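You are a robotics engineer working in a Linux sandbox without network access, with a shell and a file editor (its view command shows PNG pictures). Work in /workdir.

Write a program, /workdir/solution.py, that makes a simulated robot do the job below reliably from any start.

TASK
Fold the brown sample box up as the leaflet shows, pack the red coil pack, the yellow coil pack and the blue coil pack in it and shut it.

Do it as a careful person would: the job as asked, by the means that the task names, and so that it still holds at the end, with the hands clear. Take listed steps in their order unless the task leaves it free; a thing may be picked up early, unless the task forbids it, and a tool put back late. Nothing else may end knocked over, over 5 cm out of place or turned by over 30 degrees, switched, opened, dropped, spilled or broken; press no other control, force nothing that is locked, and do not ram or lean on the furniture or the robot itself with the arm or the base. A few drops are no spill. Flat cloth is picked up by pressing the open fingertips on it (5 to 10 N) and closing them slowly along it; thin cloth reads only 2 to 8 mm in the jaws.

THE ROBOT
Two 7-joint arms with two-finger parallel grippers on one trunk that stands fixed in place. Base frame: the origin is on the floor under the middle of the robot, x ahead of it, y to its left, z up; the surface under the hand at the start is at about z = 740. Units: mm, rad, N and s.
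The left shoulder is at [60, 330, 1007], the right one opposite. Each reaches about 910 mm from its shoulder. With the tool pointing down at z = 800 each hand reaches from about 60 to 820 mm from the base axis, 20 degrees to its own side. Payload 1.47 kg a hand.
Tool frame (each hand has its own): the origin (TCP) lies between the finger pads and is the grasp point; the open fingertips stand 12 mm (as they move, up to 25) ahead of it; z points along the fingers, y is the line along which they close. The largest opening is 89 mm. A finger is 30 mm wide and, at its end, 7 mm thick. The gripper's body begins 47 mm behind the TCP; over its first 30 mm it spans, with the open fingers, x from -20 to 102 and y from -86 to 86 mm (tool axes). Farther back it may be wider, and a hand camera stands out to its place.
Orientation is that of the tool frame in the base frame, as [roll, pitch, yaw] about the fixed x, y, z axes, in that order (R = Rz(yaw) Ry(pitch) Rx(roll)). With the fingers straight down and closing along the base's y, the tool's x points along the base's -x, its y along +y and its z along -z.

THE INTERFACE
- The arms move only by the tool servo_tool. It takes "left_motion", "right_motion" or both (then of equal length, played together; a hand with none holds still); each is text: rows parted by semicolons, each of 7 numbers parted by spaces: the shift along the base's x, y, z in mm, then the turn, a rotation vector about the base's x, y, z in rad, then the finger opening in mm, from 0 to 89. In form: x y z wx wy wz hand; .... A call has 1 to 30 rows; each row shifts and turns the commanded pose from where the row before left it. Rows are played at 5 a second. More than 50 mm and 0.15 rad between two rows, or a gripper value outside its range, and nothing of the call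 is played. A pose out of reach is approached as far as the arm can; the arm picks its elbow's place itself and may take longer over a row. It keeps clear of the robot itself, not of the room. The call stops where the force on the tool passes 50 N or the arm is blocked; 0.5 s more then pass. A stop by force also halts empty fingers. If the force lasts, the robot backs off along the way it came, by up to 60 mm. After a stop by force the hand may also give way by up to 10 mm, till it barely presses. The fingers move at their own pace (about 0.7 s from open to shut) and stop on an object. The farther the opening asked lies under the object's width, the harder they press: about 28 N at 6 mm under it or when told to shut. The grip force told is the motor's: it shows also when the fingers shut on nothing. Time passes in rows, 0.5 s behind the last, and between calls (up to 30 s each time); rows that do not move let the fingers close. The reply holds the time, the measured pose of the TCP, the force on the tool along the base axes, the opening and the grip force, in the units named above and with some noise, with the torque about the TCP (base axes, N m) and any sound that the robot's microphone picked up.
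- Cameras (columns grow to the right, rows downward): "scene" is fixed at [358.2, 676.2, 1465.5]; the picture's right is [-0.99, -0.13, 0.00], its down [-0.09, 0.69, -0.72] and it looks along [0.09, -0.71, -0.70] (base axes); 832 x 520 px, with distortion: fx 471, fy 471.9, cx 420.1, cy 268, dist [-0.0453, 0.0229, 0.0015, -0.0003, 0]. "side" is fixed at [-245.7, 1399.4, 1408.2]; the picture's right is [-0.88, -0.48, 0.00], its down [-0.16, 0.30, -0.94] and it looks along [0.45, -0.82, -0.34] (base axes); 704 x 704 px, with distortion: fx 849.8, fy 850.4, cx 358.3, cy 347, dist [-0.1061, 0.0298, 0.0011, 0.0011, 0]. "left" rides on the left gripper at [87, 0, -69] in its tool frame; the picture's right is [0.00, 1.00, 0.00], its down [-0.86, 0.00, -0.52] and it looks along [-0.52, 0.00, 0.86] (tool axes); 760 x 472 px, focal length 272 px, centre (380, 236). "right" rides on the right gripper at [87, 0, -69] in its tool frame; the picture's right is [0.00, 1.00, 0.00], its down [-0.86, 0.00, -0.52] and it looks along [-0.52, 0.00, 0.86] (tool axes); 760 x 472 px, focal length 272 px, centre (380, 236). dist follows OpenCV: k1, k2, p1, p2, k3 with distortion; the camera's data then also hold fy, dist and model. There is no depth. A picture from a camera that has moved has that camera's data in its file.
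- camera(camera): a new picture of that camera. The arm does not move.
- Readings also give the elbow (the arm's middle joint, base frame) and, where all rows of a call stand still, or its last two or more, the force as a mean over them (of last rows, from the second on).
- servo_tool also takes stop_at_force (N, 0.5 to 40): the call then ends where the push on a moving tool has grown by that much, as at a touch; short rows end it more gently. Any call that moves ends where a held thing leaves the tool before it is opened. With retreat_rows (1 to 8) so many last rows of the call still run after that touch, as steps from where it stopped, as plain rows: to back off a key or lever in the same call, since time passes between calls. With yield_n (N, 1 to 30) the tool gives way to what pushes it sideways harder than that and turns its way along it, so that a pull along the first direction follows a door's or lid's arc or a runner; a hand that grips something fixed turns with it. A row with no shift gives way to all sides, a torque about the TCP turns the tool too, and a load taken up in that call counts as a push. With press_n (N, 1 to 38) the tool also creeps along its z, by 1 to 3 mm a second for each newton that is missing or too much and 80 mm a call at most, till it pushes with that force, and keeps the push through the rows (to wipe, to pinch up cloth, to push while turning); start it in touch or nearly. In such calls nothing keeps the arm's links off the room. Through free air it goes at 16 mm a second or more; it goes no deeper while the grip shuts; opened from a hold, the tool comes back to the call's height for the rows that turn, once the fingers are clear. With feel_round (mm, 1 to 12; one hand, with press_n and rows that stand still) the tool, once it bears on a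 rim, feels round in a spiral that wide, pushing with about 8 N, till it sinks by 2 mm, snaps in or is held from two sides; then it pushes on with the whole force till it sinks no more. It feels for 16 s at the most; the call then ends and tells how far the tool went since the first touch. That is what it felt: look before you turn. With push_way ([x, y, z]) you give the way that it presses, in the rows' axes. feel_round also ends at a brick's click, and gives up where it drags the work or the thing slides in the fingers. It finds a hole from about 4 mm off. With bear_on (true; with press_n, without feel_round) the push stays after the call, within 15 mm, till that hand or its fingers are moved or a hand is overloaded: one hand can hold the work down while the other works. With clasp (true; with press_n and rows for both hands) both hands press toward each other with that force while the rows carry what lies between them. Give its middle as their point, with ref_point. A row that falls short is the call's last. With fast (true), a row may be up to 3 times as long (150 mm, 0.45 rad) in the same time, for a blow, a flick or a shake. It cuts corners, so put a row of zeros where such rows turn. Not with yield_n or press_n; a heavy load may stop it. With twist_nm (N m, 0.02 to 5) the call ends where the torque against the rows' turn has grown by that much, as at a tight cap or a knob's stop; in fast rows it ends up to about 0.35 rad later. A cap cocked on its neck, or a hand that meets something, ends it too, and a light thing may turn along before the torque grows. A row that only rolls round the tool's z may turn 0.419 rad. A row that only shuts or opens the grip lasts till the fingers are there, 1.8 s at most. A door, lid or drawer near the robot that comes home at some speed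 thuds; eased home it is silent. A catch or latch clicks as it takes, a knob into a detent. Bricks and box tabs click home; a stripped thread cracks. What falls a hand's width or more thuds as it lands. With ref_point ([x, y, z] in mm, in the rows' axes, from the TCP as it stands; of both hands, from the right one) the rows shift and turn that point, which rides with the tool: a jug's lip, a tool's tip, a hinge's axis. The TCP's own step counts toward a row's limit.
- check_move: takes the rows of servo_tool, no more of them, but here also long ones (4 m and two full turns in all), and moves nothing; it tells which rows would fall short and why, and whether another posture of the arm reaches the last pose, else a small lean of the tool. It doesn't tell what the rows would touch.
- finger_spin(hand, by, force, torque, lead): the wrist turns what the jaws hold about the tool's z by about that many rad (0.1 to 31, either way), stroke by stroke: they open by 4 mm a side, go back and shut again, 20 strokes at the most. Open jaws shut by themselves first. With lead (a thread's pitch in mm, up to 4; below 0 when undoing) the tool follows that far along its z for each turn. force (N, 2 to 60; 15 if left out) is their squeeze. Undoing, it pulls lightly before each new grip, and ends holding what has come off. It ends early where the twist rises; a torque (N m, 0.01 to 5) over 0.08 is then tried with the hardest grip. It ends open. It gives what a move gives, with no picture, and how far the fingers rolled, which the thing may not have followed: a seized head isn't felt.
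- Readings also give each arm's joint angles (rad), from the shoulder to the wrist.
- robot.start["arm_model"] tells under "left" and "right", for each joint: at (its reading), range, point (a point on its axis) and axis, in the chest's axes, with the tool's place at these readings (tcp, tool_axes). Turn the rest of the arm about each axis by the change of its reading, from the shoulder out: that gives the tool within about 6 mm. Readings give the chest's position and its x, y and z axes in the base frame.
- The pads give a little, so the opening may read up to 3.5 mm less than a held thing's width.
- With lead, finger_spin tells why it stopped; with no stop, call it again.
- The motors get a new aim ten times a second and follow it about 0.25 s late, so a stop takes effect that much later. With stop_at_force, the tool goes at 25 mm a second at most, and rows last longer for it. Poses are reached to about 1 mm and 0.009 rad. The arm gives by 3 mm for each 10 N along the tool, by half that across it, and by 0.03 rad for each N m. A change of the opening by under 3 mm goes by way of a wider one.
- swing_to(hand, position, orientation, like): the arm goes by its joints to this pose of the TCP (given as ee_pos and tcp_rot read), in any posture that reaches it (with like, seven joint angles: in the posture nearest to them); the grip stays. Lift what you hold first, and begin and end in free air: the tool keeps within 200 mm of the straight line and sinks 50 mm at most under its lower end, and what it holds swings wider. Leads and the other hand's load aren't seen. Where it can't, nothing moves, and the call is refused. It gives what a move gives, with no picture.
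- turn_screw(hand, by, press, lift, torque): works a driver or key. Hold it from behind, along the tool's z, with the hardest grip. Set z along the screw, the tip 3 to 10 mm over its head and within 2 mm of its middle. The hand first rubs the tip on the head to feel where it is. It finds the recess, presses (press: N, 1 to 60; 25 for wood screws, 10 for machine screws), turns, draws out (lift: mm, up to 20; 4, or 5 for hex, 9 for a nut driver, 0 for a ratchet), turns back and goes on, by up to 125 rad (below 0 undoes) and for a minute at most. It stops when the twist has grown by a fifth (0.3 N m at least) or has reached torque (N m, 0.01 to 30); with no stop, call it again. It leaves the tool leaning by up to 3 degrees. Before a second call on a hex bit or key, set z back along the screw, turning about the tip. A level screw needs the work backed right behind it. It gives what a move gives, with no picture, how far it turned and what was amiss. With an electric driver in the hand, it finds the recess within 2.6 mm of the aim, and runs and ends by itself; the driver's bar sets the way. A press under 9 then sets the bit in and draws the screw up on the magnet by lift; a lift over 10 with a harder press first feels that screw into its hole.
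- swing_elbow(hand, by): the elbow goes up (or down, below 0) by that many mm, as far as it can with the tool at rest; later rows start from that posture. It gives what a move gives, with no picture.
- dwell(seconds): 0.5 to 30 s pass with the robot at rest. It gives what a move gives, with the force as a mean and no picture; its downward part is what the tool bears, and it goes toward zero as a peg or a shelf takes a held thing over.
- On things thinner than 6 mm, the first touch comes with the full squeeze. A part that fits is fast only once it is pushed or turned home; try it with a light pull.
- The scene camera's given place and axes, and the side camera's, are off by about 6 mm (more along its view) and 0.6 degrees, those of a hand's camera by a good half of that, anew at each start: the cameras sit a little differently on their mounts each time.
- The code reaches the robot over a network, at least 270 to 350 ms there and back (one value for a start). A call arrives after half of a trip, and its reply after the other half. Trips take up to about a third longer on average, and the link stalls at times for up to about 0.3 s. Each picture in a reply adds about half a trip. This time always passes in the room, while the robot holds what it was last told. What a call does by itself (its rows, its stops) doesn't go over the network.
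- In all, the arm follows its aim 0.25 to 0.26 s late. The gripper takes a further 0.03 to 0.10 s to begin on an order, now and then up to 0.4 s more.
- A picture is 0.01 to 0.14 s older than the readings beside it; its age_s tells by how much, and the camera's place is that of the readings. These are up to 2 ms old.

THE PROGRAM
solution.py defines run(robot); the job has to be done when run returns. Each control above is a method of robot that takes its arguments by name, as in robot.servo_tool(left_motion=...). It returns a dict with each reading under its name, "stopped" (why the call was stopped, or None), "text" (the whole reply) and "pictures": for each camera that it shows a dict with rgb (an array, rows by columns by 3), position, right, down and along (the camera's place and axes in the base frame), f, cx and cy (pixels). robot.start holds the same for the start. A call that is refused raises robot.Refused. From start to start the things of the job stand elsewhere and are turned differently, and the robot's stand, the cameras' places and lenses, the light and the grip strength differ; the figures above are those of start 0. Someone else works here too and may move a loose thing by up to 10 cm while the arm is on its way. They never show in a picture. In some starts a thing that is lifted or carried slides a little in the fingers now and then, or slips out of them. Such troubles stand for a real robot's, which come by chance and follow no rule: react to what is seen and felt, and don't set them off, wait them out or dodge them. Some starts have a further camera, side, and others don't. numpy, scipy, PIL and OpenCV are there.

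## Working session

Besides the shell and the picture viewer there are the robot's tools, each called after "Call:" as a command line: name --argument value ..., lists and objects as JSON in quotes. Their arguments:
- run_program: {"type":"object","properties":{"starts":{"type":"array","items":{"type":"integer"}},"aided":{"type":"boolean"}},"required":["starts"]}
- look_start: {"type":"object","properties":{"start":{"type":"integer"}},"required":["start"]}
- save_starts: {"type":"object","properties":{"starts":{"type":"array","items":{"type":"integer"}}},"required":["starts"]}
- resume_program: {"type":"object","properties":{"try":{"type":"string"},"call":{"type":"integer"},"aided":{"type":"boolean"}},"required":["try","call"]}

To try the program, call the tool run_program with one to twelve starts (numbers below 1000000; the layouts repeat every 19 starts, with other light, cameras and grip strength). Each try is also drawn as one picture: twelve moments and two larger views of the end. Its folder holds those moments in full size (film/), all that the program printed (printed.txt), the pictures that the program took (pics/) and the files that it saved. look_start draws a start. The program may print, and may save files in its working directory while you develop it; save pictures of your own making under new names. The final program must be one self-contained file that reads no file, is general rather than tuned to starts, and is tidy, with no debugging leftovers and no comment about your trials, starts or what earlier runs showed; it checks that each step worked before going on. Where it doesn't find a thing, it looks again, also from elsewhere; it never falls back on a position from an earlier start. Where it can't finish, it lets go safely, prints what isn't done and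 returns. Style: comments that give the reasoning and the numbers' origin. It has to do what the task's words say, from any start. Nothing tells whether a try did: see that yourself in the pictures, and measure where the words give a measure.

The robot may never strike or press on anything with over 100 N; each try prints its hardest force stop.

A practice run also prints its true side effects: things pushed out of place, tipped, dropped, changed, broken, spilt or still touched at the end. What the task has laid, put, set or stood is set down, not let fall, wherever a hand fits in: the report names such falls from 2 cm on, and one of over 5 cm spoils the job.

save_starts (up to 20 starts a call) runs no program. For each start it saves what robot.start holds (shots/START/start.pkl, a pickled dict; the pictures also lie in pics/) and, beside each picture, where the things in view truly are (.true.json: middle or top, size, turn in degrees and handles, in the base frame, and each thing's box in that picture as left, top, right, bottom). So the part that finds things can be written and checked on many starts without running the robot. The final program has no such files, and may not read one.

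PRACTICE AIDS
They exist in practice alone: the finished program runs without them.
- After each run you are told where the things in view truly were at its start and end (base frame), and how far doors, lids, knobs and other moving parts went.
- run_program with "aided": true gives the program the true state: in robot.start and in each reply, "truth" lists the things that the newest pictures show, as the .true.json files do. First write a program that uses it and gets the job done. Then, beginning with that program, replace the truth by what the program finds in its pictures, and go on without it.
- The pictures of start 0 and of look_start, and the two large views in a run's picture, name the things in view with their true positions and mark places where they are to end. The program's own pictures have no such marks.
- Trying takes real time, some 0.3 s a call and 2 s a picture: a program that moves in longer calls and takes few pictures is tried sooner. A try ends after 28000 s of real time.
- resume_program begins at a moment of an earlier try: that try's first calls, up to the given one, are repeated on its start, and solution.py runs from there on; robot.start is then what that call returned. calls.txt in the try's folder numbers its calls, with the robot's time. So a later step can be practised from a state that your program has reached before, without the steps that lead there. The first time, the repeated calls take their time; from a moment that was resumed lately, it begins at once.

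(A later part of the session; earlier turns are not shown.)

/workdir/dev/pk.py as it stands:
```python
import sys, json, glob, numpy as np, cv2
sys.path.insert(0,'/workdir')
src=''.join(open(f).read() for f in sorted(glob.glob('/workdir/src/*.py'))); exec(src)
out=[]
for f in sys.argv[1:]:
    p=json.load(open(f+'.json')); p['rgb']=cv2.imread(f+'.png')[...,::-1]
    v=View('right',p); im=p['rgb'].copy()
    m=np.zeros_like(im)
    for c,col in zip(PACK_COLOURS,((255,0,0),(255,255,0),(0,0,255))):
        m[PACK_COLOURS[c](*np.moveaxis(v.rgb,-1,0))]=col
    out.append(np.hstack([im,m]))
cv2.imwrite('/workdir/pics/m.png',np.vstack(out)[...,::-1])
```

```bash
cd /workdir; cat > dev/jr.py <<'E'
import re,glob,sys,numpy as np
for d in sorted(glob.glob('/workdir/runs/'+sys.argv[1]+'*')):
    R={'l':[],'r':[]}
    for l in open(d+'/log.txt'):
        if 'straighten' in l or 'survey' in l or 'unwind' in l and int(l.split()[0])<6: continue
        for m in re.finditer(r'([lr])\([^)]*\) F\([^)]*\) o\S+ J\[(.*?)\]',l): R[m[1]].append([float(x) for x in m[2].split()])
    print(d[-7:],*['%s '%h+' '.join('%d:%d'%p for p in zip(np.min(R[h],0),np.max(R[h],0))) for h in R], 'swings',sum('straighten' in l for l in open(d+'/log.txt')))
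E
python3 dev/jr.py 035; for d in runs/035*; do echo $d; grep -E "^(DROP|FAILED|Trace|PACK [0-9]+ (right|LEAN))" $d/log.txt | cut -c1-150; done
```

```text
_start0 l -46:10 -36:24 -14:34 106:171 -16:63 14:106 -68:112 r -35:56 -20:56 -31:72 73:159 -25:63 7:77 -33:170 swings 8
start13 l -31:28 -37:27 -29:33 56:171 -11:65 14:120 -71:112 r 1:67 -21:70 -23:52 18:142 -31:87 21:111 -44:155 swings 7
start14 l -36:34 -41:22 -34:41 114:179 -14:67 14:114 -75:118 r -9:64 -31:50 -36:64 88:165 -26:92 20:79 -116:167 swings 23
start18 l -29:33 -36:23 -30:35 109:175 -11:68 13:113 -73:114 r -107:67 -62:58 -25:138 54:162 -23:102 22:125 -86:173 swings 9
runs/035_start0
PACK 335 right red (562 -335 250) z768 lean 0 0 local [ 141. -490.] w34 m4.7 ([563.0, -335.0, 757.0], 69.0, 0)
PACK 338 right red (563 -334 249) z768 lean 0 0 local [ 142. -489.] w34 m1.8 ([563.0, -335.0, 757.0], 69.0, 0)
DROP at [ 64. -84.  79.] yaw -93
PACK 349 right red (438 174 130) z765 lean 0 0 local [22. 21.] w34 m36.5 ([459.0, 141.0, 754.0], 112.0, 0)
PACK 353 right red (452 133 130) z765 lean 0 0 local [ 36. -21.] w34 m16.2 ([459.0, 141.0, 754.0], 112.0, 0)
PACK 356 right red (459 141 111) z765 lean 0 0 local [ 43. -12.] w34 m2.0 ([459.0, 141.0, 754.0], 112.0, 0)
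PACK 372 right red (464 157 90) z765 lean 0 0 local [47.  5.] w34 m1.7 ([464.0, 157.0, 754.0], 90.0, 0)
PACK 376 right yellow (504 -310 240) z768 lean 0 0 local [  85. -462.] w34 m9.1 ([503.0, -308.0, 757.0], 64.0, 0)
PACK 379 right yellow (503 -308 244) z768 lean 0 0 local [  84. -460.] w34 m1.8 ([503.0, -308.0, 757.0], 64.0, 0)
DROP at [  4. -11.  78.] yaw -91
PACK 393 right yellow (471 139 -30) z765 lean 0 0 local [ 54. -13.] w34 m50.3 ([420.0, 141.0, 754.0], 88.0, 0)
PACK 397 right yellow (422 137 260) z765 lean 0 0 local [  6. -15.] w34 m17.8 ([420.0, 141.0, 754.0], 88.0, 0)
PACK 400 right yellow (420 141 87) z765 lean 0 0 local [  4. -11.] w34 m1.4 ([420.0, 141.0, 754.0], 88.0, 0)
FAILED the fingers come down on the yellow pack
PACK 414 right yellow (472 141 -30) z765 lean 0 0 local [ 56. -11.] w34 m49.6 ([420.0, 141.0, 754.0], 88.0, 0)
PACK 418 right yellow (420 122 260) z765 lean 0 0 local [  4. -30.] w34 m23.6 ([420.0, 141.0, 754.0], 88.0, 0)
PACK 423 right yellow None ([420.0, 141.0, 754.0], 88.0, 0)
PACK 428 right yellow (420 141 87) z765 lean 0 0 local [  3. -11.] w34 m2.4 ([420.0, 141.0, 754.0], 88.0, 0)
PACK 431 right yellow (420 141 88) z765 lean 0 0 local [  4. -11.] w34 m1.3 ([420.0, 141.0, 754.0], 88.0, 0)
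FAILED the fingers come down on the yellow pack
PACK 444 right yellow (453 153 -30) z765 lean 0 0 local [36.  1.] w34 m42.2 ([420.0, 141.0, 754.0], 88.0, 0)
PACK 448 right yellow (425 127 250) z765 lean 0 0 local [  8. -25.] w34 m20.8 ([420.0, 141.0, 754.0], 88.0, 0)
PACK 451 right yellow (421 141 88) z765 lean 0 0 local [  4. -11.] w34 m1.4 ([420.0, 141.0, 754.0], 88.0, 0)
PACK 453 right yellow (420 141 88) z765 lean 0 0 local [  4. -11.] w34 m1.4 ([420.0, 141.0, 754.0], 88.0, 0)
FAILED the fingers come down on the yellow pack
PACK 465 right yellow (445 153 -30) z765 lean 0 0 local [28.  1.] w34 m41.8 ([420.0, 141.0, 754.0], 88.0, 0)
PACK 469 right yellow (421 127 260) z765 lean 0 0 local [  4. -25.] w34 m21.4 ([420.0, 141.0, 754.0], 88.0, 0)
PACK 472 right yellow (421 141 87) z765 lean 0 0 local [  4. -11.] w34 m1.5 ([420.0, 141.0, 754.0], 88.0, 0)
PACK 474 right yellow (420 141 87) z765 lean 0 0 local [  4. -11.] w34 m1.3 ([420.0, 141.0, 754.0], 88.0, 0)
FAILED the fingers come down on the yellow pack
runs/035_start13
PACK 364 right red (453 -179 116) z768 lean 0 0 local [  31. -331.] w34 m3.6 ([455.0, -180.0, 757.0], -65.0, 0)
PACK 367 right red (454 -180 115) z768 lean 0 0 local [  32. -332.] w34 m2.0 ([455.0, -180.0, 757.0], -65.0, 0)
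DROP at [ 44. -50.  81.] yaw -85
PACK 379 right red (457 103 101) z765 lean 0 0 local [ 42. -49.] w34 m47.9 ([455.0, 109.0, 780.0], -85.0, 30)
PACK 382 right red (455 107 95) z765 lean 0 0 local [ 39. -45.] w34 m11.0 ([455.0, 109.0, 780.0], -85.0, 30)
PACK 384 right red (453 106 95) z765 lean 0 0 local [ 38. -46.] w34 m8.8 ([455.0, 109.0, 780.0], -85.0, 30)
PACK 388 LEAN red (453 116 95) z789 lean 1 31 local [ 38. -37.] w34 m0.6 ([455.0, 109.0, 780.0], -85.0, 30)
FAILED the hand cannot reach its place
FAILED the hand cannot reach its place
FAILED the hand cannot reach its place
PACK 395 right red (450 101 90) z765 lean 0 0 local [ 34. -51.] w34 m47.7 ([455.0, 109.0, 780.0], -85.0, 30)
PACK 398 right red (455 107 95) z765 lean 0 0 local [ 39. -45.] w34 m11.2 ([455.0, 109.0, 780.0], -85.0, 30)
PACK 400 right red (453 106 95) z765 lean 0 0 local [ 38. -46.] w34 m8.8 ([455.0, 109.0, 780.0], -85.0, 30)
PACK 404 LEAN red (453 115 95) z789 lean 1 31 local [ 38. -37.] w34 m0.7 ([455.0, 109.0, 780.0], -85.0, 30)
FAILED the hand cannot reach its place
FAILED the hand cannot reach its place
FAILED the hand cannot reach its place
PACK 410 right red (457 103 99) z765 lean 0 0 local [ 41. -49.] w34 m47.9 ([455.0, 109.0, 780.0], -85.0, 30)
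PACK 413 right red (455 107 95) z765 lean 0 0 local [ 40. -46.] w34 m11.2 ([455.0, 109.0, 780.0], -85.0, 30)
PACK 415 right red (453 106 95) z765 lean 0 0 local [ 38. -46.] w34 m8.9 ([455.0, 109.0, 780.0], -85.0, 30)
PACK 419 LEAN red (454 115 95) z789 lean 0 31 local [ 38. -37.] w34 m0.7 ([455.0, 109.0, 780.0], -85.0, 30)
FAILED the hand cannot reach its place
FAILED the hand cannot reach its place
FAILED the hand cannot reach its place
PACK 425 right red (457 101 100) z765 lean 0 0 local [ 42. -51.] w34 m47.3 ([455.0, 109.0, 780.0], -85.0, 30)
PACK 428 right red (456 107 96) z765 lean 0 0 local [ 40. -45.] w34 m11.1 ([455.0, 109.0, 780.0], -85.0, 30)
PACK 430 right red (453 106 95) z765 lean 0 0 local [ 37. -46.] w34 m8.6 ([455.0, 109.0, 780.0], -85.0, 30)
PACK 434 LEAN red (454 115 95) z789 lean 1 31 local [ 38. -37.] w34 m0.7 ([455.0, 109.0, 780.0], -85.0, 30)
FAILED the hand cannot reach its place
FAILED the hand cannot reach its place
runs/035_start14
PACK 359 right red (355 -324 147) z768 lean 0 0 local [ -34. -450.] w34 m3.6 ([355.0, -323.0, 757.0], -33.0, 0)
PACK 362 right red (355 -323 147) z768 lean 0 0 local [ -34. -450.] w34 m2.3 ([355.0, -323.0, 757.0], -33.0, 0)
DROP at [ 43. -12.  78.] yaw -87
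PACK 376 right red (420 117 90) z765 lean 0 0 local [ 38. -11.] w34 m63.9 ([425.0, 114.0, 754.0], -88.0, 0)
PACK 380 right red (428 126 100) z765 lean 0 0 local [46. -2.] w34 m22.7 ([425.0, 114.0, 754.0], -88.0, 0)
PACK 384 right red None ([425.0, 114.0, 754.0], -88.0, 0)
PACK 387 right red (425 114 92) z765 lean 0 0 local [ 43. -14.] w34 m2.1 ([425.0, 114.0, 754.0], -88.0, 0)
PACK 404 right red (429 132 90) z768 lean 0 0 local [46.  3.] w34 m3.1 ([430.0, 133.0, 754.0], -89.0, 0)
PACK 409 right yellow (394 -270 140) z768 lean 0 0 local [   5. -398.] w34 m5.2 ([394.0, -269.0, 757.0], -38.0, 0)
PACK 412 right yellow (394 -269 141) z768 lean 0 0 local [   5. -397.] w34 m2.8 ([394.0, -269.0, 757.0], -38.0, 0)
PACK 416 LEAN yellow (395 -272 139) z761 lean 11 -1 local [   6. -400.] w34 m2.3 ([394.0, -269.0, 757.0], -38.0, 0)
DROP at [   2. -139.   78.] yaw -72
PACK 430 right yellow (364 43 115) z765 lean 0 0 local [-20. -85.] w34 m21.1 ([384.0, -13.0, 777.0], -68.0, 28)
PACK 433 right yellow (377 -4 115) z765 lean 0 0 local [  -8. -131.] w34 m6.0 ([384.0, -13.0, 777.0], -68.0, 28)
PACK 435 right yellow (373 12 114) z765 lean 0 0 local [ -11. -115.] w34 m12.1 ([384.0, -13.0, 777.0], -68.0, 28)
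PACK 437 right yellow (374 7 114) z765 lean 0 0 local [ -10. -121.] w34 m10.2 ([384.0, -13.0, 777.0], -68.0, 28)
PACK 441 LEAN yellow (383 -19 109) z786 lean -1 -31 local [  -1. -146.] w34 m1.4 ([384.0, -13.0, 777.0], -68.0, 28)
PACK 460 right yellow (383 134 92) z765 lean 0 0 local [0. 6.] w34 m1.4 ([383.0, 133.0, 754.0], -89.0, 0)
PACK 465 right blue (431 -214 147) z768 lean 0 0 local [  43. -343.] w34 m2.5 ([432.0, -215.0, 757.0], -34.0, 0)
PACK 468 right blue (431 -215 146) z768 lean 0 0 local [  43. -344.] w34 m1.2 ([432.0, -215.0, 757.0], -34.0, 0)
DROP at [-40. -19.  79.] yaw -85
PACK 482 right blue (343 100 100) z768 lean 0 0 local [-40. -27.] w34 m41.9 ([342.0, 105.0, 754.0], -83.0, 0)
PACK 485 right blue (342 104 97) z768 lean 0 0 local [-41. -23.] w34 m2.5 ([342.0, 105.0, 754.0], -83.0, 0)
PACK 487 right blue (341 104 97) z768 lean 0 0 local [-41. -23.] w34 m2.7 ([342.0, 105.0, 754.0], -83.0, 0)
PACK 491 LEAN blue (341 105 97) z766 lean 1 1 local [-41. -22.] w34 m0.9 ([342.0, 105.0, 754.0], -83.0, 0)
FAILED the fingers come down on the blue pack
PACK 507 right blue (336 103 90) z768 lean 0 0 local [-47. -24.] w34 m37.9 ([342.0, 105.0, 754.0], -83.0, 0)
PACK 510 right blue (342 104 97) z768 lean 0 0 local [-41. -23.] w34 m2.4 ([342.0, 105.0, 754.0], -83.0, 0)
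PACK 512 right blue (342 103 97) z768 lean 0 0 local [-41. -24.] w34 m2.8 ([342.0, 105.0, 754.0], -83.0, 0)
PACK 516 LEAN blue (342 105 97) z765 lean 1 2 local [-41. -22.] w34 m0.8 ([342.0, 105.0, 754.0], -83.0, 0)
FAILED the fingers come down on the blue pack
PACK 532 right blue (346 138 140) z768 lean 0 0 local [-36.  11.] w34 m31.0 ([342.0, 105.0, 754.0], -83.0, 0)
PACK 535 right blue (342 104 98) z768 lean 0 0 local [-41. -23.] w34 m2.8 ([342.0, 105.0, 754.0], -83.0, 0)
PACK 537 right blue (342 104 97) z768 lean 0 0 local [-41. -23.] w34 m2.9 ([342.0, 105.0, 754.0], -83.0, 0)
PACK 541 LEAN blue (341 105 97) z766 lean 1 1 local [-41. -22.] w34 m0.9 ([342.0, 105.0, 754.0], -83.0, 0)
FAILED the fingers come down on the blue pack
PACK 557 right blue (342 136 120) z768 lean 0 0 local [-40.   9.] w34 m33.7 ([342.0, 105.0, 754.0], -83.0, 0)
PACK 560 right blue (342 104 98) z768 lean 0 0 local [-41. -23.] w34 m2.8 ([342.0, 105.0, 754.0], -83.0, 0)
PACK 562 right blue (342 103 97) z768 lean 0 0 local [-41. -24.] w34 m2.9 ([342.0, 105.0, 754.0], -83.0, 0)
PACK 566 LEAN blue (341 105 97) z765 lean 2 1 local [-41. -22.] w34 m0.9 ([342.0, 105.0, 754.0], -83.0, 0)
FAILED the fingers come down on the blue pack
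runs/035_start18
FAILED a finger comes down on something beside the blank
PACK 369 right red (347 -222 200) z768 lean 0 0 local [ -46. -348.] w34 m10.7 ([347.0, -223.0, 757.0], -160.0, 0)
PACK 372 right red (347 -223 200) z768 lean 0 0 local [ -47. -349.] w34 m1.7 ([347.0, -223.0, 757.0], -160.0, 0)
DROP at [  12. -125.   79.] yaw -50
PACK 385 right red (393 21 130) z765 lean 0 0 local [   1. -105.] w34 m8.6 ([402.0, -4.0, 779.0], 136.0, 34)
PACK 388 right red (385 13 135) z768 lean 0 0 local [  -8. -114.] w34 m11.1 ([402.0, -4.0, 779.0], 136.0, 34)
PACK 392 LEAN red (402 -10 129) z788 lean 1 -35 local [   9. -136.] w34 m0.7 ([402.0, -4.0, 779.0], 136.0, 34)
PACK 411 right red (437 131 90) z765 lean 0 0 local [45.  4.] w34 m1.8 ([438.0, 130.0, 754.0], 90.0, 0)
PACK 414 right yellow (369 -289 200) z768 lean 0 0 local [ -24. -416.] w34 m9.0 ([367.0, -286.0, 757.0], -165.0, 0)
PACK 417 right yellow (367 -286 195) z768 lean 0 0 local [ -27. -413.] w34 m1.3 ([367.0, -286.0, 757.0], -165.0, 0)
DROP at [ -6. -85.  78.] yaw -67
PACK 429 right yellow (397 -84 260) z768 lean 0 0 local [   4. -212.] w34 m13.9 ([389.0, -68.0, 751.0], -93.0, 180)
PACK 432 right yellow (386 -79 90) z768 lean 0 0 local [  -8. -206.] w34 m11.1 ([389.0, -68.0, 751.0], -93.0, 180)
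PACK 434 right yellow (386 -73 91) z768 lean 0 0 local [  -7. -200.] w34 m7.4 ([389.0, -68.0, 751.0], -93.0, 180)
PACK 438 LEAN yellow (398 -64 84) z760 lean 45 10 local [   5. -191.] w22 m2.7 ([389.0, -68.0, 751.0], -93.0, 180)
FAILED the fingers come down on the yellow pack
PACK 454 right yellow (392 -80 260) z768 lean 0 0 local [  -1. -207.] w34 m13.9 ([389.0, -68.0, 751.0], -93.0, 180)
PACK 457 right yellow (386 -73 91) z768 lean 0 0 local [  -8. -200.] w34 m6.9 ([389.0, -68.0, 751.0], -93.0, 180)
PACK 461 LEAN yellow (389 -65 87) z758 lean 10 6 local [  -4. -193.] w34 m2.6 ([389.0, -68.0, 751.0], -93.0, 180)
PACK 478 right yellow (393 133 92) z765 lean 0 0 local [-0.  6.] w34 m1.3 ([394.0, 132.0, 754.0], -88.0, 180)
PACK 481 right blue (387 -346 200) z768 lean 0 0 local [  -7. -473.] w34 m2.4 ([388.0, -349.0, 757.0], -161.0, 0)
PACK 484 right blue (388 -347 200) z768 lean 0 0 local [  -6. -474.] w34 m1.4 ([388.0, -349.0, 757.0], -161.0, 0)
DROP at [-40. -66.  78.] yaw -100
PACK 496 right blue (330 114 190) z768 lean 0 0 local [-62. -13.] w34 m21.8 ([343.0, 72.0, 783.0], -109.0, 33)
PACK 499 right blue (320 47 244) z768 lean 0 0 local [-73. -79.] w34 m14.3 ([343.0, 72.0, 783.0], -109.0, 33)
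PACK 501 right blue (336 53 254) z768 lean 0 0 local [-57. -74.] w34 m10.7 ([343.0, 72.0, 783.0], -109.0, 33)
PACK 503 right blue (343 74 254) z765 lean 0 0 local [-50. -53.] w34 m11.4 ([343.0, 72.0, 783.0], -109.0, 33)
PACK 505 right blue (343 73 253) z765 lean 0 0 local [-50. -54.] w34 m7.3 ([343.0, 72.0, 783.0], -109.0, 33)
PACK 509 LEAN blue (343 80 254) z792 lean -0 34 local [-50. -47.] w34 m0.8 ([343.0, 72.0, 783.0], -109.0, 33)
PACK 527 right blue (346 133 90) z765 lean 0 0 local [-47.   6.] w34 m2.2 ([346.0, 132.0, 754.0], -90.0, 0)
```

```bash
cd /workdir && sed -n '/^PACK 356/,/^PACK 372/p' runs/035_start0/log.txt | sed -e 's/| [a-z].*!/!/' -e 's/| [a-z].*//' | cut -c1-150; sed -n '/^PACK 400/,/^PACK 414/p' runs/035_start0/log.txt | sed -e 's/| [a-z].*!/!/' -e 's/| [a-z].*//' | cut -c1-150;  sed -n '/^SURVEY/,+12p' runs/035_start18/log.txt | cut -c1-250; python3 - <<E
import re
for l in open('/workdir/runs/035_start18/log.txt'):
    for m in re.finditer(r'(r)\([^)]*\) F\([^)]*\) o\S+ J\[(.*?)\]',l):
        J=[float(x) for x in m[2].split()]
        if abs(J[2])>70: print(' ',l.split()[0],l.split()[2],re.sub(r'F\(.*?\) ','',m[0]))
E
python3 dev/pk.py runs/035_start18/pics/43[48]_right runs/035_start14/pics/416_right 2>&1 | tail -1; ls runs/035_start18/pics | grep "^43.*png"; ls runs/035_start14/pics | grep "^41.*png"
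```

```text
PACK 356 right red (459 141 111) z765 lean 0 0 local [ 43. -12.] w34 m2.0 ([459.0, 141.0, 754.0], 112.0, 0)
  357 t760 pick:1376 r(42.3,-12.3,39.5) F(0.4,0.8,0.3) o46 J[46 39 5 89 -4 52 120] 
  358 t762 pick:1376 r(43.2,-12.3,39.5) F(-0.1,-0.2,1.0) o46 J[46 39 5 89 -4 52 120] 
  359 t764 pick:1378 r(44.1,-12.6,16.8) F(-0.1,0.1,-0.1) o46 J[46 41 4 90 -4 49 120] 
  360 t766 pick:1380 r(44.1,-11.7,16.1) F(-0.0,-0.2,1.0) o34 J[46 41 4 90 -4 49 120] 
  361 t768 put_in:1408 r(43.9,-12.8,78.9) F(-0.2,0.2,0.0) o34 J[46 35 4 88 -3 56 120] 
  362 t769 put_in:1408 r(44.0,-12.9,78.7) F(-0.0,-0.3,0.1) o34 J[46 35 4 88 -3 56 120] 
  363 t771 put_in:1408 r(48.0,3.9,78.6) F(0.1,0.6,-0.1) o34 J[50 38 0 84 -1 58 140] 
LOOK 365 t771 lr (416.0 152.3 0.3) (249, 5) err u-0.4 v0.8 yaw0.3  
  366 t775 put_in:1411 r(47.6,4.5,78.7) F(0.4,-0.4,0.5) o34 J[50 38 0 83 -0 58 140] 
  367 t776 put_in:1411 r(47.6,4.0,68.4) F(-0.2,-0.1,0.2) o34 J[50 39 0 84 -0 57 140] 
  368 t780 put_in:1412 r(47.8,4.9,16.0) F(0.3,-0.8,0.8) o34 J[50 44 0 85 -0 51 140] 
  369 t782 put_in:1418 r(47.5,4.6,15.4) F(0.0,0.1,-0.1) o41 J[50 44 0 85 -0 51 140] 
  370 t783 put_in:1419 r(47.6,3.9,69.9) F(-0.1,-0.8,-0.3) o41 J[50 39 0 84 -0 57 140] 
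  371 t785 pack:1427 r(0.3,9.2,149.4) F(-1.2,0.1,1.1) o89 J[54 29 1 88 -0 62 144] 
LOOK 372 t785 r (416.4 152.0 0.3) (168, 0) err u-0.0 v0.5 yaw0.3  
PACK 372 right red (464 157 90) z765 lean 0 0 local [47.  5.] w34 m1.7 ([464.0, 157.0, 754.0], 90.0, 0)
PACK 400 right yellow (420 141 87) z765 lean 0 0 local [  4. -11.] w34 m1.4 ([420.0, 141.0, 754.0], 88.0, 0)
  401 t836 pick:1376 r(4.2,-11.2,39.2) F(-0.3,-1.2,-0.6) o46 J[34 37 21 97 -16 50 155] 
  402 t838 pick:1376 r(4.3,-10.1,39.2) F(-0.7,0.8,0.0) o46 J[35 37 21 96 -16 50 155] 
  403 t839 pick:1376 r(3.2,-11.6,40.0) F(0.2,0.1,-0.3) o46 J[35 37 21 96 -17 50 156] 
  404 t842 pick:1378 r(3.7,-10.3,25.1) F(-0.2,0.1,0.9) o46 J[36 38 20 97 -17 48 156] ! stopped in row 6 (right hand): the force on the tool changed by
FAILED the fingers come down on the yellow pack
  405 t844 let_go:951 l(-2.1,401.7,339.4) F(-0.1,0.1,-0.1) o40 J[-17 -12 -14 107 -3 85 -30] 
  406 t846 let_go:951 r(2.9,-10.9,84.9) F(-0.3,-0.1,-1.2) o45 J[35 32 22 95 -14 55 154] 
  407 t847 unwind:925 l(-2.1,401.8,339.3) F(0.2,0.5,-0.9) o40 J[-17 -12 -14 107 -3 85 -30] 
  408 t848 travel:933 l(0.7,399.8,278.8) F(0.7,0.4,0.0) o40 J[-17 -12 -14 117 -3 75 -29] 
  409 t851 unwind:925 r(3.6,-10.2,199.5) F(0.3,-0.6,-0.1) o45 J[35 26 22 85 -10 71 152] 
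  410 t852 straighten:591 r(4.0,-10.4,199.1) F(0.9,0.4,0.3) o45 J[53 25 -0 85 -0 71 145] 
  411 t857 travel:933 r(0.1,-359.2,281.4) F(-0.4,-0.1,-1.0) o40 J[35 -20 -14 124 -5 76 23] 
  412 t858 unwind:925 r(0.2,-359.2,281.5) F(0.1,-0.1,0.4) o40 J[35 -20 -14 124 -5 76 23] 
  413 t862 travel:933 r(89.8,-482.2,281.0) F(-0.5,-1.5,0.1) o89 J[17 -6 -16 112 -2 74 91] 
PACK 414 right yellow (472 141 -30) z765 lean 0 0 local [ 56. -11.] w34 m49.6 ([420.0, 141.0, 754.0], 88.0, 0)
SURVEY [369.9  83.9 -18.5] err u-0.6 v1.3 yaw-0.5 [-0.   -0.39 -0.4   4.84  3.14  8.07  0.13 -0.   -0.  ] [ 0.01 -0.21 -0.04 -0.9  -1.02 -1.31  0.67 -0.09 -0.19] [ 0.25 -0.29 -0.34  3.83  2.31  5.97  0.8   0.17  0.35] workable False [384. 128.   0.]
  25 t60 approach:826 l(-1.8,370.2,68.7) F(-1.0,-0.1,0.1) o0 J[-21 6 6 134 -1 40 58] r(-19.4,-212.8,70.0) F(-0.5,0.8,0.1) o0 J[21 -19 25 159 12 39 144] |  
LOOK 27 t60 lr (370.2 84.5 -18.5) (286, 2) err u-0.3 v1.9 yaw-0.5  | 
  28 t64 drag_blank:979 l(-3.2,370.9,32.9) F(-0.3,-0.6,-0.2) o0 J[-20 11 6 135 -2 34 58] r(-19.1,-213.5,37.0) F(0.1,0.1,0.4) o0 J[19 -12 27 160 10 31 145] |  
  29 t65 drag_blank:979 l(1.5,371.6,35.7) F(0.7,0.5,0.5) o0 J[-20 11 6 134 -3 34 59] r(-19.7,-212.8,34.1) F(0.5,-0.3,-0.1) o0 J[19 -11 28 160 10 30 146] |  
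  30 t67 drag_blank:979 l(-0.2,372.6,34.2) F(0.6,-0.3,-0.1) o0 J[-20 11 6 134 -2 35 58] r(-20.4,-213.3,35.0) F(0.1,-0.3,-0.6) o0 J[19 -12 27 160 11 30 144] |  
  31 t69 drag_blank:980 l(-0.1,371.4,2.7) F(-0.3,0.2,0.2) o0 J[-20 16 5 135 -3 30 59] r(-21.0,-213.1,0.0) F(0.8,-0.1,-1.9) o0 J[17 -3 28 161 5 22 149] |  ! stopped in row 7 (right hand): the force on the tool changed by as much as was asked; the comm
FAILED a finger comes down on something beside the blank
  32 t72 let_go:951 l(-0.6,371.8,63.4) F(0.4,-0.1,0.0) o0 J[-20 7 6 133 -1 39 58] |  
  33 t74 let_go:951 r(-20.4,-213.0,60.6) F(0.4,0.3,0.0) o0 J[20 -17 26 159 13 37 143] |  
  34 t75 unwind:925 l(0.1,370.3,200.9) F(-0.6,0.4,-0.8) o0 J[-19 -5 5 123 1 62 57] |  
  35 t79 travel:933 l(1.3,401.6,278.7) F(-0.5,0.0,-0.5) o40 J[-17 -4 -0 109 0 75 -35] |  
  36 t81 unwind:925 r(-20.3,-212.1,201.6) F(-0.6,0.3,1.2) o0 J[20 -34 21 145 13 67 141] |  
  14 survey:846 r(72.5,-112.2,160.1) o89 J[-49 23 94 126 -27 59 61]
  17 survey:846 r(14.7,39.2,110.3) o89 J[-2 50 72 100 -51 70 -6]
  20 survey:846 r(71.0,-114.5,217.3) o89 J[-48 43 105 119 -43 78 -17]
  46 drag_blank:980 r(-19.2,-213.5,0.0) o0 J[-26 -7 74 160 18 23 140]
  47 drag_blank:985 r(-19.7,-208.2,0.2) o0 J[-29 -6 77 160 15 23 142]
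  48 drag_blank:985 r(-20.1,-208.0,0.2) o0 J[-29 -6 77 160 15 23 143]
  49 drag_blank:985 r(-20.1,-208.0,0.2) o0 J[-29 -6 77 160 15 23 143]
  50 drag_blank:985 r(-20.0,-208.0,0.2) o0 J[-29 -6 77 159 14 23 143]
  51 drag_blank:985 r(-20.1,-208.0,0.2) o0 J[-30 -6 78 159 14 23 144]
  52 drag_blank:994 r(47.0,-159.0,0.2) o0 J[-82 -18 125 143 30 30 108]
  53 drag_blank:994 r(46.9,-158.8,0.2) o0 J[-82 -18 125 143 30 30 108]
  54 drag_blank:997 r(-20.5,-214.3,3.1) o0 J[-81 -17 123 145 29 30 108]
  55 drag_blank:998 r(-19.9,-217.6,150.7) o0 J[-80 23 122 137 -23 58 147]
  58 hold_floor:900 r(-1.9,-91.5,117.2) o89 J[-74 -21 119 120 23 52 123]
  66 inspect:818 r(-1.9,-91.4,117.6) o89 J[-74 -21 119 120 23 52 122]
  68 pluck:1027 r(96.3,-37.3,91.0) o89 J[-100 -43 133 90 36 65 114]
  69 pluck:1028 r(93.8,-39.0,11.9) o89 J[-102 -49 137 93 41 57 111]
  70 pluck:1028 r(95.7,-33.2,15.7) o89 J[-102 -50 137 91 41 58 111]
  71 pluck:1028 r(95.8,-34.7,14.9) o89 J[-102 -50 137 92 41 57 111]
  72 pluck:1029 r(94.4,-33.2,2.9) o89 J[-102 -51 138 92 42 56 111]
  73 pluck:1034 r(90.4,-34.2,3.6) o89 J[-101 -50 137 93 42 56 111]
  74 rise:1023 r(86.9,-35.5,14.6) o89 J[-100 -49 136 95 42 56 111]
  75 rise:1023 r(71.4,-35.8,38.1) o89 J[-95 -45 133 98 40 56 112]
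  76 pluck:1040 r(94.3,-33.3,34.0) o89 J[-101 -49 135 90 41 62 111]
  77 inspect:818 r(1.4,-88.9,118.2) o89 J[-73 -22 118 119 25 53 121]
  79 overbend:1061 r(97.7,-66.5,90.7) o89 J[-98 -40 130 96 36 63 111]
  80 overbend:1062 r(97.3,-67.6,2.8) o89 J[-101 -48 136 98 43 54 107]
  81 overbend:1062 r(99.3,-68.8,4.4) o89 J[-102 -48 136 98 43 54 106]
  82 overbend:1062 r(99.6,-68.6,5.0) o89 J[-102 -48 136 98 43 55 106]
  83 overbend:1068 r(15.1,-68.1,22.0) o90 J[-82 -38 129 117 41 44 113]
  84 overbend:1069 r(13.8,-68.2,20.0) o90 J[-83 -38 129 117 41 44 113]
  85 overbend:1070 r(63.8,-67.7,37.6) o89 J[-91 -41 130 107 40 51 110]
  86 fold_sides:1090 r(98.5,-69.7,25.2) o50 J[-97 -44 132 101 40 53 108]
  87 inspect:818 r(1.2,-91.2,112.8) o50 J[-71 -22 115 120 25 53 121]
  89 inspect:818 r(-0.7,-90.0,115.4) o50 J[-70 -22 115 120 24 54 122]
  91 pluck:1027 r(-94.4,-31.9,93.8) o89 J[-58 -23 118 124 26 46 135]
  92 pluck:1028 r(-94.6,-33.9,18.4) o89 J[-67 -32 129 125 38 38 128]
  93 pluck:1028 r(-93.6,-34.8,13.8) o89 J[-67 -33 130 125 38 37 127]
  94 pluck:1028 r(-95.0,-35.0,13.2) o89 J[-67 -33 130 126 38 37 127]
  95 pluck:1029 r(-95.5,-35.5,2.1) o89 J[-69 -34 132 125 40 36 125]
  96 pluck:1034 r(-90.8,-35.1,2.4) o89 J[-69 -34 132 125 40 37 125]
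  97 rise:1023 r(-83.8,-36.2,7.5) o89 J[-70 -34 131 124 40 38 124]
  98 rise:1023 r(-64.3,-36.2,38.6) o89 J[-69 -32 127 122 36 43 124]
  99 pluck:1040 r(-98.6,-34.0,40.7) o89 J[-61 -31 123 126 36 40 130]
  100 inspect:818 r(3.4,-92.8,114.1) o89 J[-71 -24 115 120 27 52 120]
  102 overbend:1061 r(-104.5,-66.2,91.8) o89 J[-49 -19 109 131 23 43 134]
  103 overbend:1062 r(-102.7,-63.8,3.6) o89 J[-66 -31 129 131 39 34 123]
  104 overbend:1062 r(-98.7,-68.4,5.7) o89 J[-66 -30 129 132 39 34 122]
  105 overbend:1062 r(-100.3,-69.1,6.0) o89 J[-66 -30 128 132 39 34 123]
  106 overbend:1068 r(-10.2,-68.7,21.7) o89 J[-83 -36 131 118 41 46 112]
  107 overbend:1069 r(-7.6,-68.9,18.0) o89 J[-83 -37 131 118 41 45 112]
  108 overbend:1070 r(-61.7,-70.0,37.9) o89 J[-71 -29 125 126 36 42 120]
  109 fold_sides:1090 r(-97.9,-71.9,26.3) o50 J[-64 -25 123 131 35 39 124]
  110 inspect:818 r(-4.0,-92.9,113.8) o50 J[-71 -22 115 120 25 53 120]
  112 fold_ears:1122 r(150.4,-124.5,91.8) o0 J[-104 -41 128 95 36 63 102]
  113 fold_ears:1123 r(149.8,-123.3,18.4) o0 J[-107 -47 133 97 41 55 100]
  114 fold_ears:1123 r(150.4,-125.9,13.9) o0 J[-107 -48 133 97 42 54 99]
  115 fold_ears:1125 r(79.5,-67.9,12.2) o50 J[-96 -45 132 103 43 52 106]
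  116 fold_ears:1125 r(69.0,-114.4,10.5) o41 J[-93 -40 130 113 42 47 102]
  117 inspect:818 r(4.4,-92.5,112.2) o41 J[-73 -23 116 118 26 54 118]
  120 fold_ears:1123 r(-151.8,-126.6,13.2) o0 J[-47 -14 112 148 27 30 131]
  121 fold_ears:1123 r(-150.3,-126.0,14.0) o0 J[-47 -14 111 147 27 30 131]
  122 fold_ears:1125 r(-77.4,-65.7,14.2) o50 J[-70 -30 127 127 38 40 120]
  123 fold_ears:1125 r(-69.1,-110.8,15.7) o41 J[-68 -24 123 135 36 37 116]
  124 inspect:818 r(3.7,-89.1,115.5) o41 J[-73 -24 116 117 26 55 119]
  126 hold_floor:900 r(-1.1,-90.7,115.8) o89 J[-73 -24 116 119 27 53 118]
  136 inspect:818 r(-1.1,-129.0,151.3) o89 J[-75 -7 119 124 8 53 39]
  138 pluck:1027 r(0.6,-152.5,91.8) o89 J[-82 -10 123 133 17 41 29]
  139 pluck:1028 r(0.7,-153.7,16.8) o89 J[-92 -23 136 133 35 32 16]
  140 pluck:1028 r(-0.2,-152.3,13.0) o89 J[-93 -23 137 133 36 32 15]
  141 pluck:1028 r(-0.2,-152.3,13.0) o89 J[-93 -23 137 133 36 32 15]
  142 pluck:1029 r(-0.3,-153.5,2.0) o89 J[-93 -26 138 132 37 32 15]
  143 pluck:1034 r(1.4,-149.5,2.2) o89 J[-93 -26 138 132 37 32 15]
  144 rise:1023 r(1.6,-148.0,8.5) o89 J[-92 -26 136 131 36 34 17]
  145 rise:1023 r(1.9,-131.2,39.5) o89 J[-88 -23 132 129 31 38 22]
  146 pluck:1040 r(-0.5,-155.5,40.0) o89 J[-87 -19 130 134 32 34 17]
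  147 inspect:818 r(1.6,-130.6,148.6) o89 J[-76 -7 119 124 8 52 38]
  149 pluck:1027 r(1.7,-148.7,92.8) o89 J[-80 -12 121 131 19 42 28]
  150 pluck:1028 r(-1.2,-151.6,15.1) o89 J[-91 -24 135 133 36 33 16]
  151 pluck:1028 r(0.4,-151.3,15.3) o89 J[-91 -24 135 133 36 33 16]
  152 pluck:1028 r(0.7,-152.3,14.5) o89 J[-91 -24 135 133 36 33 15]
  153 pluck:1029 r(-0.2,-152.6,2.7) o89 J[-92 -26 137 133 39 32 13]
  154 pluck:1034 r(-0.0,-147.1,2.3) o89 J[-92 -27 137 131 39 33 14]
  155 rise:1023 r(-0.0,-144.4,9.8) o89 J[-91 -26 135 131 37 34 16]
  156 rise:1023 r(0.1,-101.0,68.4) o89 J[-83 -23 129 125 30 43 25]
  157 pluck:1040 r(0.4,-159.1,70.3) o89 J[-80 -15 121 134 25 39 22]
  158 inspect:818 r(-0.8,-130.6,149.4) o89 J[-72 -8 115 124 10 53 37]
  160 fold_front_wall:1148 r(-0.1,-158.6,92.8) o89 J[-75 -12 116 133 19 42 28]
  161 fold_front_wall:1149 r(-1.4,-159.3,8.8) o89 J[-89 -25 133 133 39 33 13]
  162 fold_front_wall:1149 r(0.3,-156.7,10.3) o89 J[-90 -25 133 133 39 33 12]
  163 fold_front_wall:1149 r(0.3,-156.8,10.3) o89 J[-90 -25 133 133 39 33 12]
  164 fold_front_wall:1150 r(2.6,-48.4,87.4) o89 J[-84 -28 131 114 31 49 29]
  165 fold_front_wall:1152 r(2.6,-48.5,87.5) o89 J[-84 -28 131 114 31 49 29]
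  166 fold_front_wall:1153 r(2.0,-156.7,110.8) o89 J[-75 -8 116 132 14 43 31]
  167 inspect:818 r(3.6,-130.3,147.8) o89 J[-72 -10 115 123 12 53 36]
  169 crease_wall_top:1187 r(-0.7,-163.9,119.4) o50 J[-69 -4 111 130 5 48 37]
  170 crease_wall_top:1188 r(-0.9,-162.7,55.4) o50 J[-80 -17 122 133 23 41 25]
  171 crease_wall_top:1188 r(-0.4,-165.2,55.6) o50 J[-80 -17 122 133 22 40 25]
  172 crease_wall_top:1188 r(0.6,-165.9,55.0) o50 J[-80 -17 122 133 22 41 25]
  173 crease_wall_top:1189 r(0.4,-69.1,91.7) o50 J[-81 -25 127 115 25 52 32]
  174 crease_wall_top:1191 r(0.8,-41.3,82.2) o50 J[-83 -31 129 110 29 54 32]
  175 crease_wall_top:1191 r(0.7,-25.4,56.3) o50 J[-85 -35 132 107 32 52 32]
  176 crease_wall_top:1191 r(0.7,-25.3,45.5) o50 J[-87 -36 134 108 32 50 32]
  177 crease_wall_top:1191 r(0.8,-30.8,37.8) o50 J[-87 -36 134 109 33 49 31]
  178 crease_wall_top:1194 r(0.7,-30.7,37.6) o50 J[-87 -36 134 109 33 49 30]
  179 crease_wall_top:1195 r(1.4,-122.3,92.0) o89 J[-79 -19 122 125 23 47 29]
  180 turn_inner_wall_down:1206 r(0.6,-135.6,102.6) o89 J[-93 -4 125 143 84 40 -38]
  181 turn_inner_wall_down:1207 r(2.1,-111.0,57.8) o89 J[-98 -18 132 139 97 46 -45]
  182 turn_inner_wall_down:1207 r(-1.2,-107.9,57.5) o89 J[-97 -18 132 139 98 46 -45]
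  183 turn_inner_wall_down:1207 r(0.6,-108.8,57.9) o89 J[-98 -18 132 139 97 47 -46]
  184 turn_inner_wall_down:1208 r(0.1,-62.1,70.5) o89 J[-95 -20 135 134 98 44 -39]
  185 turn_inner_wall_down:1209 r(0.1,-75.5,58.2) o51 J[-96 -19 133 136 98 45 -42]
  186 turn_inner_wall_down:1214 r(-0.4,-74.1,53.7) o47 J[-89 -20 131 133 82 37 -24]
  187 turn_inner_wall_down:1214 r(-0.2,-72.7,49.2) o46 J[-86 -22 130 131 68 35 -9]
  188 turn_inner_wall_down:1214 r(0.2,-72.7,42.3) o47 J[-81 -27 127 127 58 38 3]
  189 turn_inner_wall_down:1214 r(0.5,-72.8,40.4) o45 J[-82 -27 127 127 58 38 3]
  190 turn_inner_wall_down:1214 r(0.9,-72.4,32.8) o45 J[-80 -31 125 123 52 41 10]
  191 turn_inner_wall_down:1214 r(1.2,-75.0,25.9) o39 J[-79 -36 124 120 48 45 15]
  192 turn_inner_wall_down:1214 r(1.6,-76.7,21.2) o36 J[-78 -38 124 118 46 47 17]
  193 turn_inner_wall_down:1214 r(1.8,-77.9,19.3) o34 J[-78 -39 123 118 45 48 19]
  194 turn_inner_wall_down:1214 r(1.7,-79.1,16.7) o31 J[-78 -39 124 117 45 48 18]
  195 pinch_inner_wall:1225 r(0.6,-79.1,12.8) o31 J[-79 -39 124 118 46 48 18]
  196 pinch_inner_wall:1225 r(0.6,-79.1,13.0) o31 J[-78 -39 124 118 46 48 18]
  197 pinch_inner_wall:1227 r(0.6,-82.7,12.3) o25 J[-78 -39 124 118 46 47 18]
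  198 pinch_inner_wall:1227 r(0.4,-84.5,14.3) o22 J[-78 -39 123 119 46 47 17]
  199 pinch_inner_wall:1227 r(0.2,-85.7,17.7) o19 J[-77 -38 123 119 45 47 18]
  200 pinch_inner_wall:1227 r(-0.3,-86.1,18.8) o18 J[-77 -38 122 119 45 48 18]
  201 pinch_inner_wall:1232 r(-0.3,-80.0,20.8) o31 J[-77 -39 122 118 45 48 19]
  202 pinch_inner_wall:1225 r(0.4,-80.3,11.6) o31 J[-78 -40 124 118 46 47 18]
  203 pinch_inner_wall:1227 r(0.7,-84.2,10.7) o22 J[-78 -40 123 118 46 47 17]
  204 pinch_inner_wall:1227 r(0.3,-86.0,13.5) o19 J[-78 -39 123 119 46 47 17]
  205 pinch_inner_wall:1227 r(0.3,-88.1,17.5) o14 J[-77 -39 122 119 45 47 17]
  206 pinch_inner_wall:1227 r(0.5,-90.0,18.0) o10 J[-77 -39 122 119 45 48 18]
  207 pinch_inner_wall:1229 r(0.6,-90.3,15.3) o9 J[-77 -39 122 119 45 48 17]
  208 release_wall:919 r(1.1,-88.9,21.8) o40 J[-77 -38 122 119 45 48 17]
  209 release_wall:920 r(1.4,-87.9,112.2) o40 J[-68 -30 110 117 34 57 25]
  210 inspect:818 r(0.5,-130.0,152.0) o40 J[-56 -22 95 121 26 59 26]
  212 fold_front_wall:1168 r(0.0,-83.0,90.9) o0 J[-70 -31 113 118 36 55 24]
  213 fold_front_wall:1169 r(-0.3,-85.0,60.5) o0 J[-73 -34 117 119 40 52 22]
  214 fold_front_wall:1169 r(0.2,-84.8,59.6) o0 J[-73 -34 117 119 40 52 22]
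  215 fold_front_wall:1170 r(0.3,-83.6,49.0) o0 J[-74 -35 118 119 41 50 21]
  216 fold_front_wall:1171 r(1.5,-83.9,78.6) o0 J[-72 -32 115 118 37 53 23]
  217 approach:826 r(0.7,-88.7,130.8) o40 J[-66 -28 107 116 31 59 27]
  219 pinch_wall:911 r(-1.1,-86.6,61.0) o40 J[-73 -34 116 119 39 52 22]
  220 pinch_wall:911 r(-0.0,-87.3,61.5) o40 J[-73 -34 117 119 40 52 21]
  221 pinch_wall:911 r(0.6,-89.0,60.2) o40 J[-72 -34 116 120 39 51 21]
  222 pinch_wall:912 r(1.2,-90.3,19.8) o40 J[-77 -37 123 120 44 47 18]
  223 pinch_wall:914 r(0.4,-89.8,18.3) o9 J[-77 -37 123 120 44 46 18]
  244 release_wall:919 r(0.6,-90.2,19.3) o40 J[-78 -37 123 120 44 47 18]
  245 release_wall:920 r(-0.2,-88.8,108.9) o40 J[-67 -29 109 118 34 56 24]
  246 unwind:925 r(0.9,-88.1,199.9) o40 J[-59 -23 99 111 24 67 30]
FileNotFoundError: [Errno 2] No such file or directory: 'runs/035_start18/pics/43[48]_right.json'
434_right.png
435_scene.png
437_right.png
439_right.png
```

```bash
cd /workdir && sed -n '/^PACK 338/,/^PACK 349/p' runs/035_start0/log.txt | sed -e 's/| [a-z].*!/!/' -e 's/| [a-z].*//' -e 's/J\[.*\]//'| cut -c1-130 | tail -10; ls runs/035_start14/pics | grep -E "^4[01].*png" | tr '\n' ' '; python3 dev/pk.py runs/035_start18/pics/437_right runs/035_start18/pics/439_right
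```

```text
  341 t732 pick:1378 r(141.9,-488.8,20.0) F(-0.1,-0.3,-0.1) o46  
  342 t734 pick:1380 r(141.9,-488.7,18.8) F(-0.0,-0.1,-0.6) o33  
  343 t735 _drop_put_in:1623 r(141.8,-488.3,77.9) F(-0.1,0.1,-1.8) o33  
  344 t740 _drop_put_in:1626 r(63.8,-83.6,78.6) F(-0.5,-0.4,0.2) o33  
DROP at [ 64. -84.  79.] yaw -93
  345 t741 _drop_put_in:1628 r(63.4,-83.4,81.6) F(-1.2,-0.1,-0.4) o50  
  346 t744 _drop_put_in:1628 r(63.4,-83.3,79.8) F(-0.3,-0.6,2.7) o34  
  347 t745 unwind:925 r(62.9,-84.5,199.2) F(0.0,0.4,0.0) o34  
  348 t749 travel:933 r(89.2,-483.6,280.7) F(0.5,-0.0,0.6) o89  
PACK 349 right red (438 174 130) z765 lean 0 0 local [22. 21.] w34 m36.5 ([459.0, 141.0, 754.0], 112.0, 0)
403_right.png 404_scene.png 406_right.png 
```

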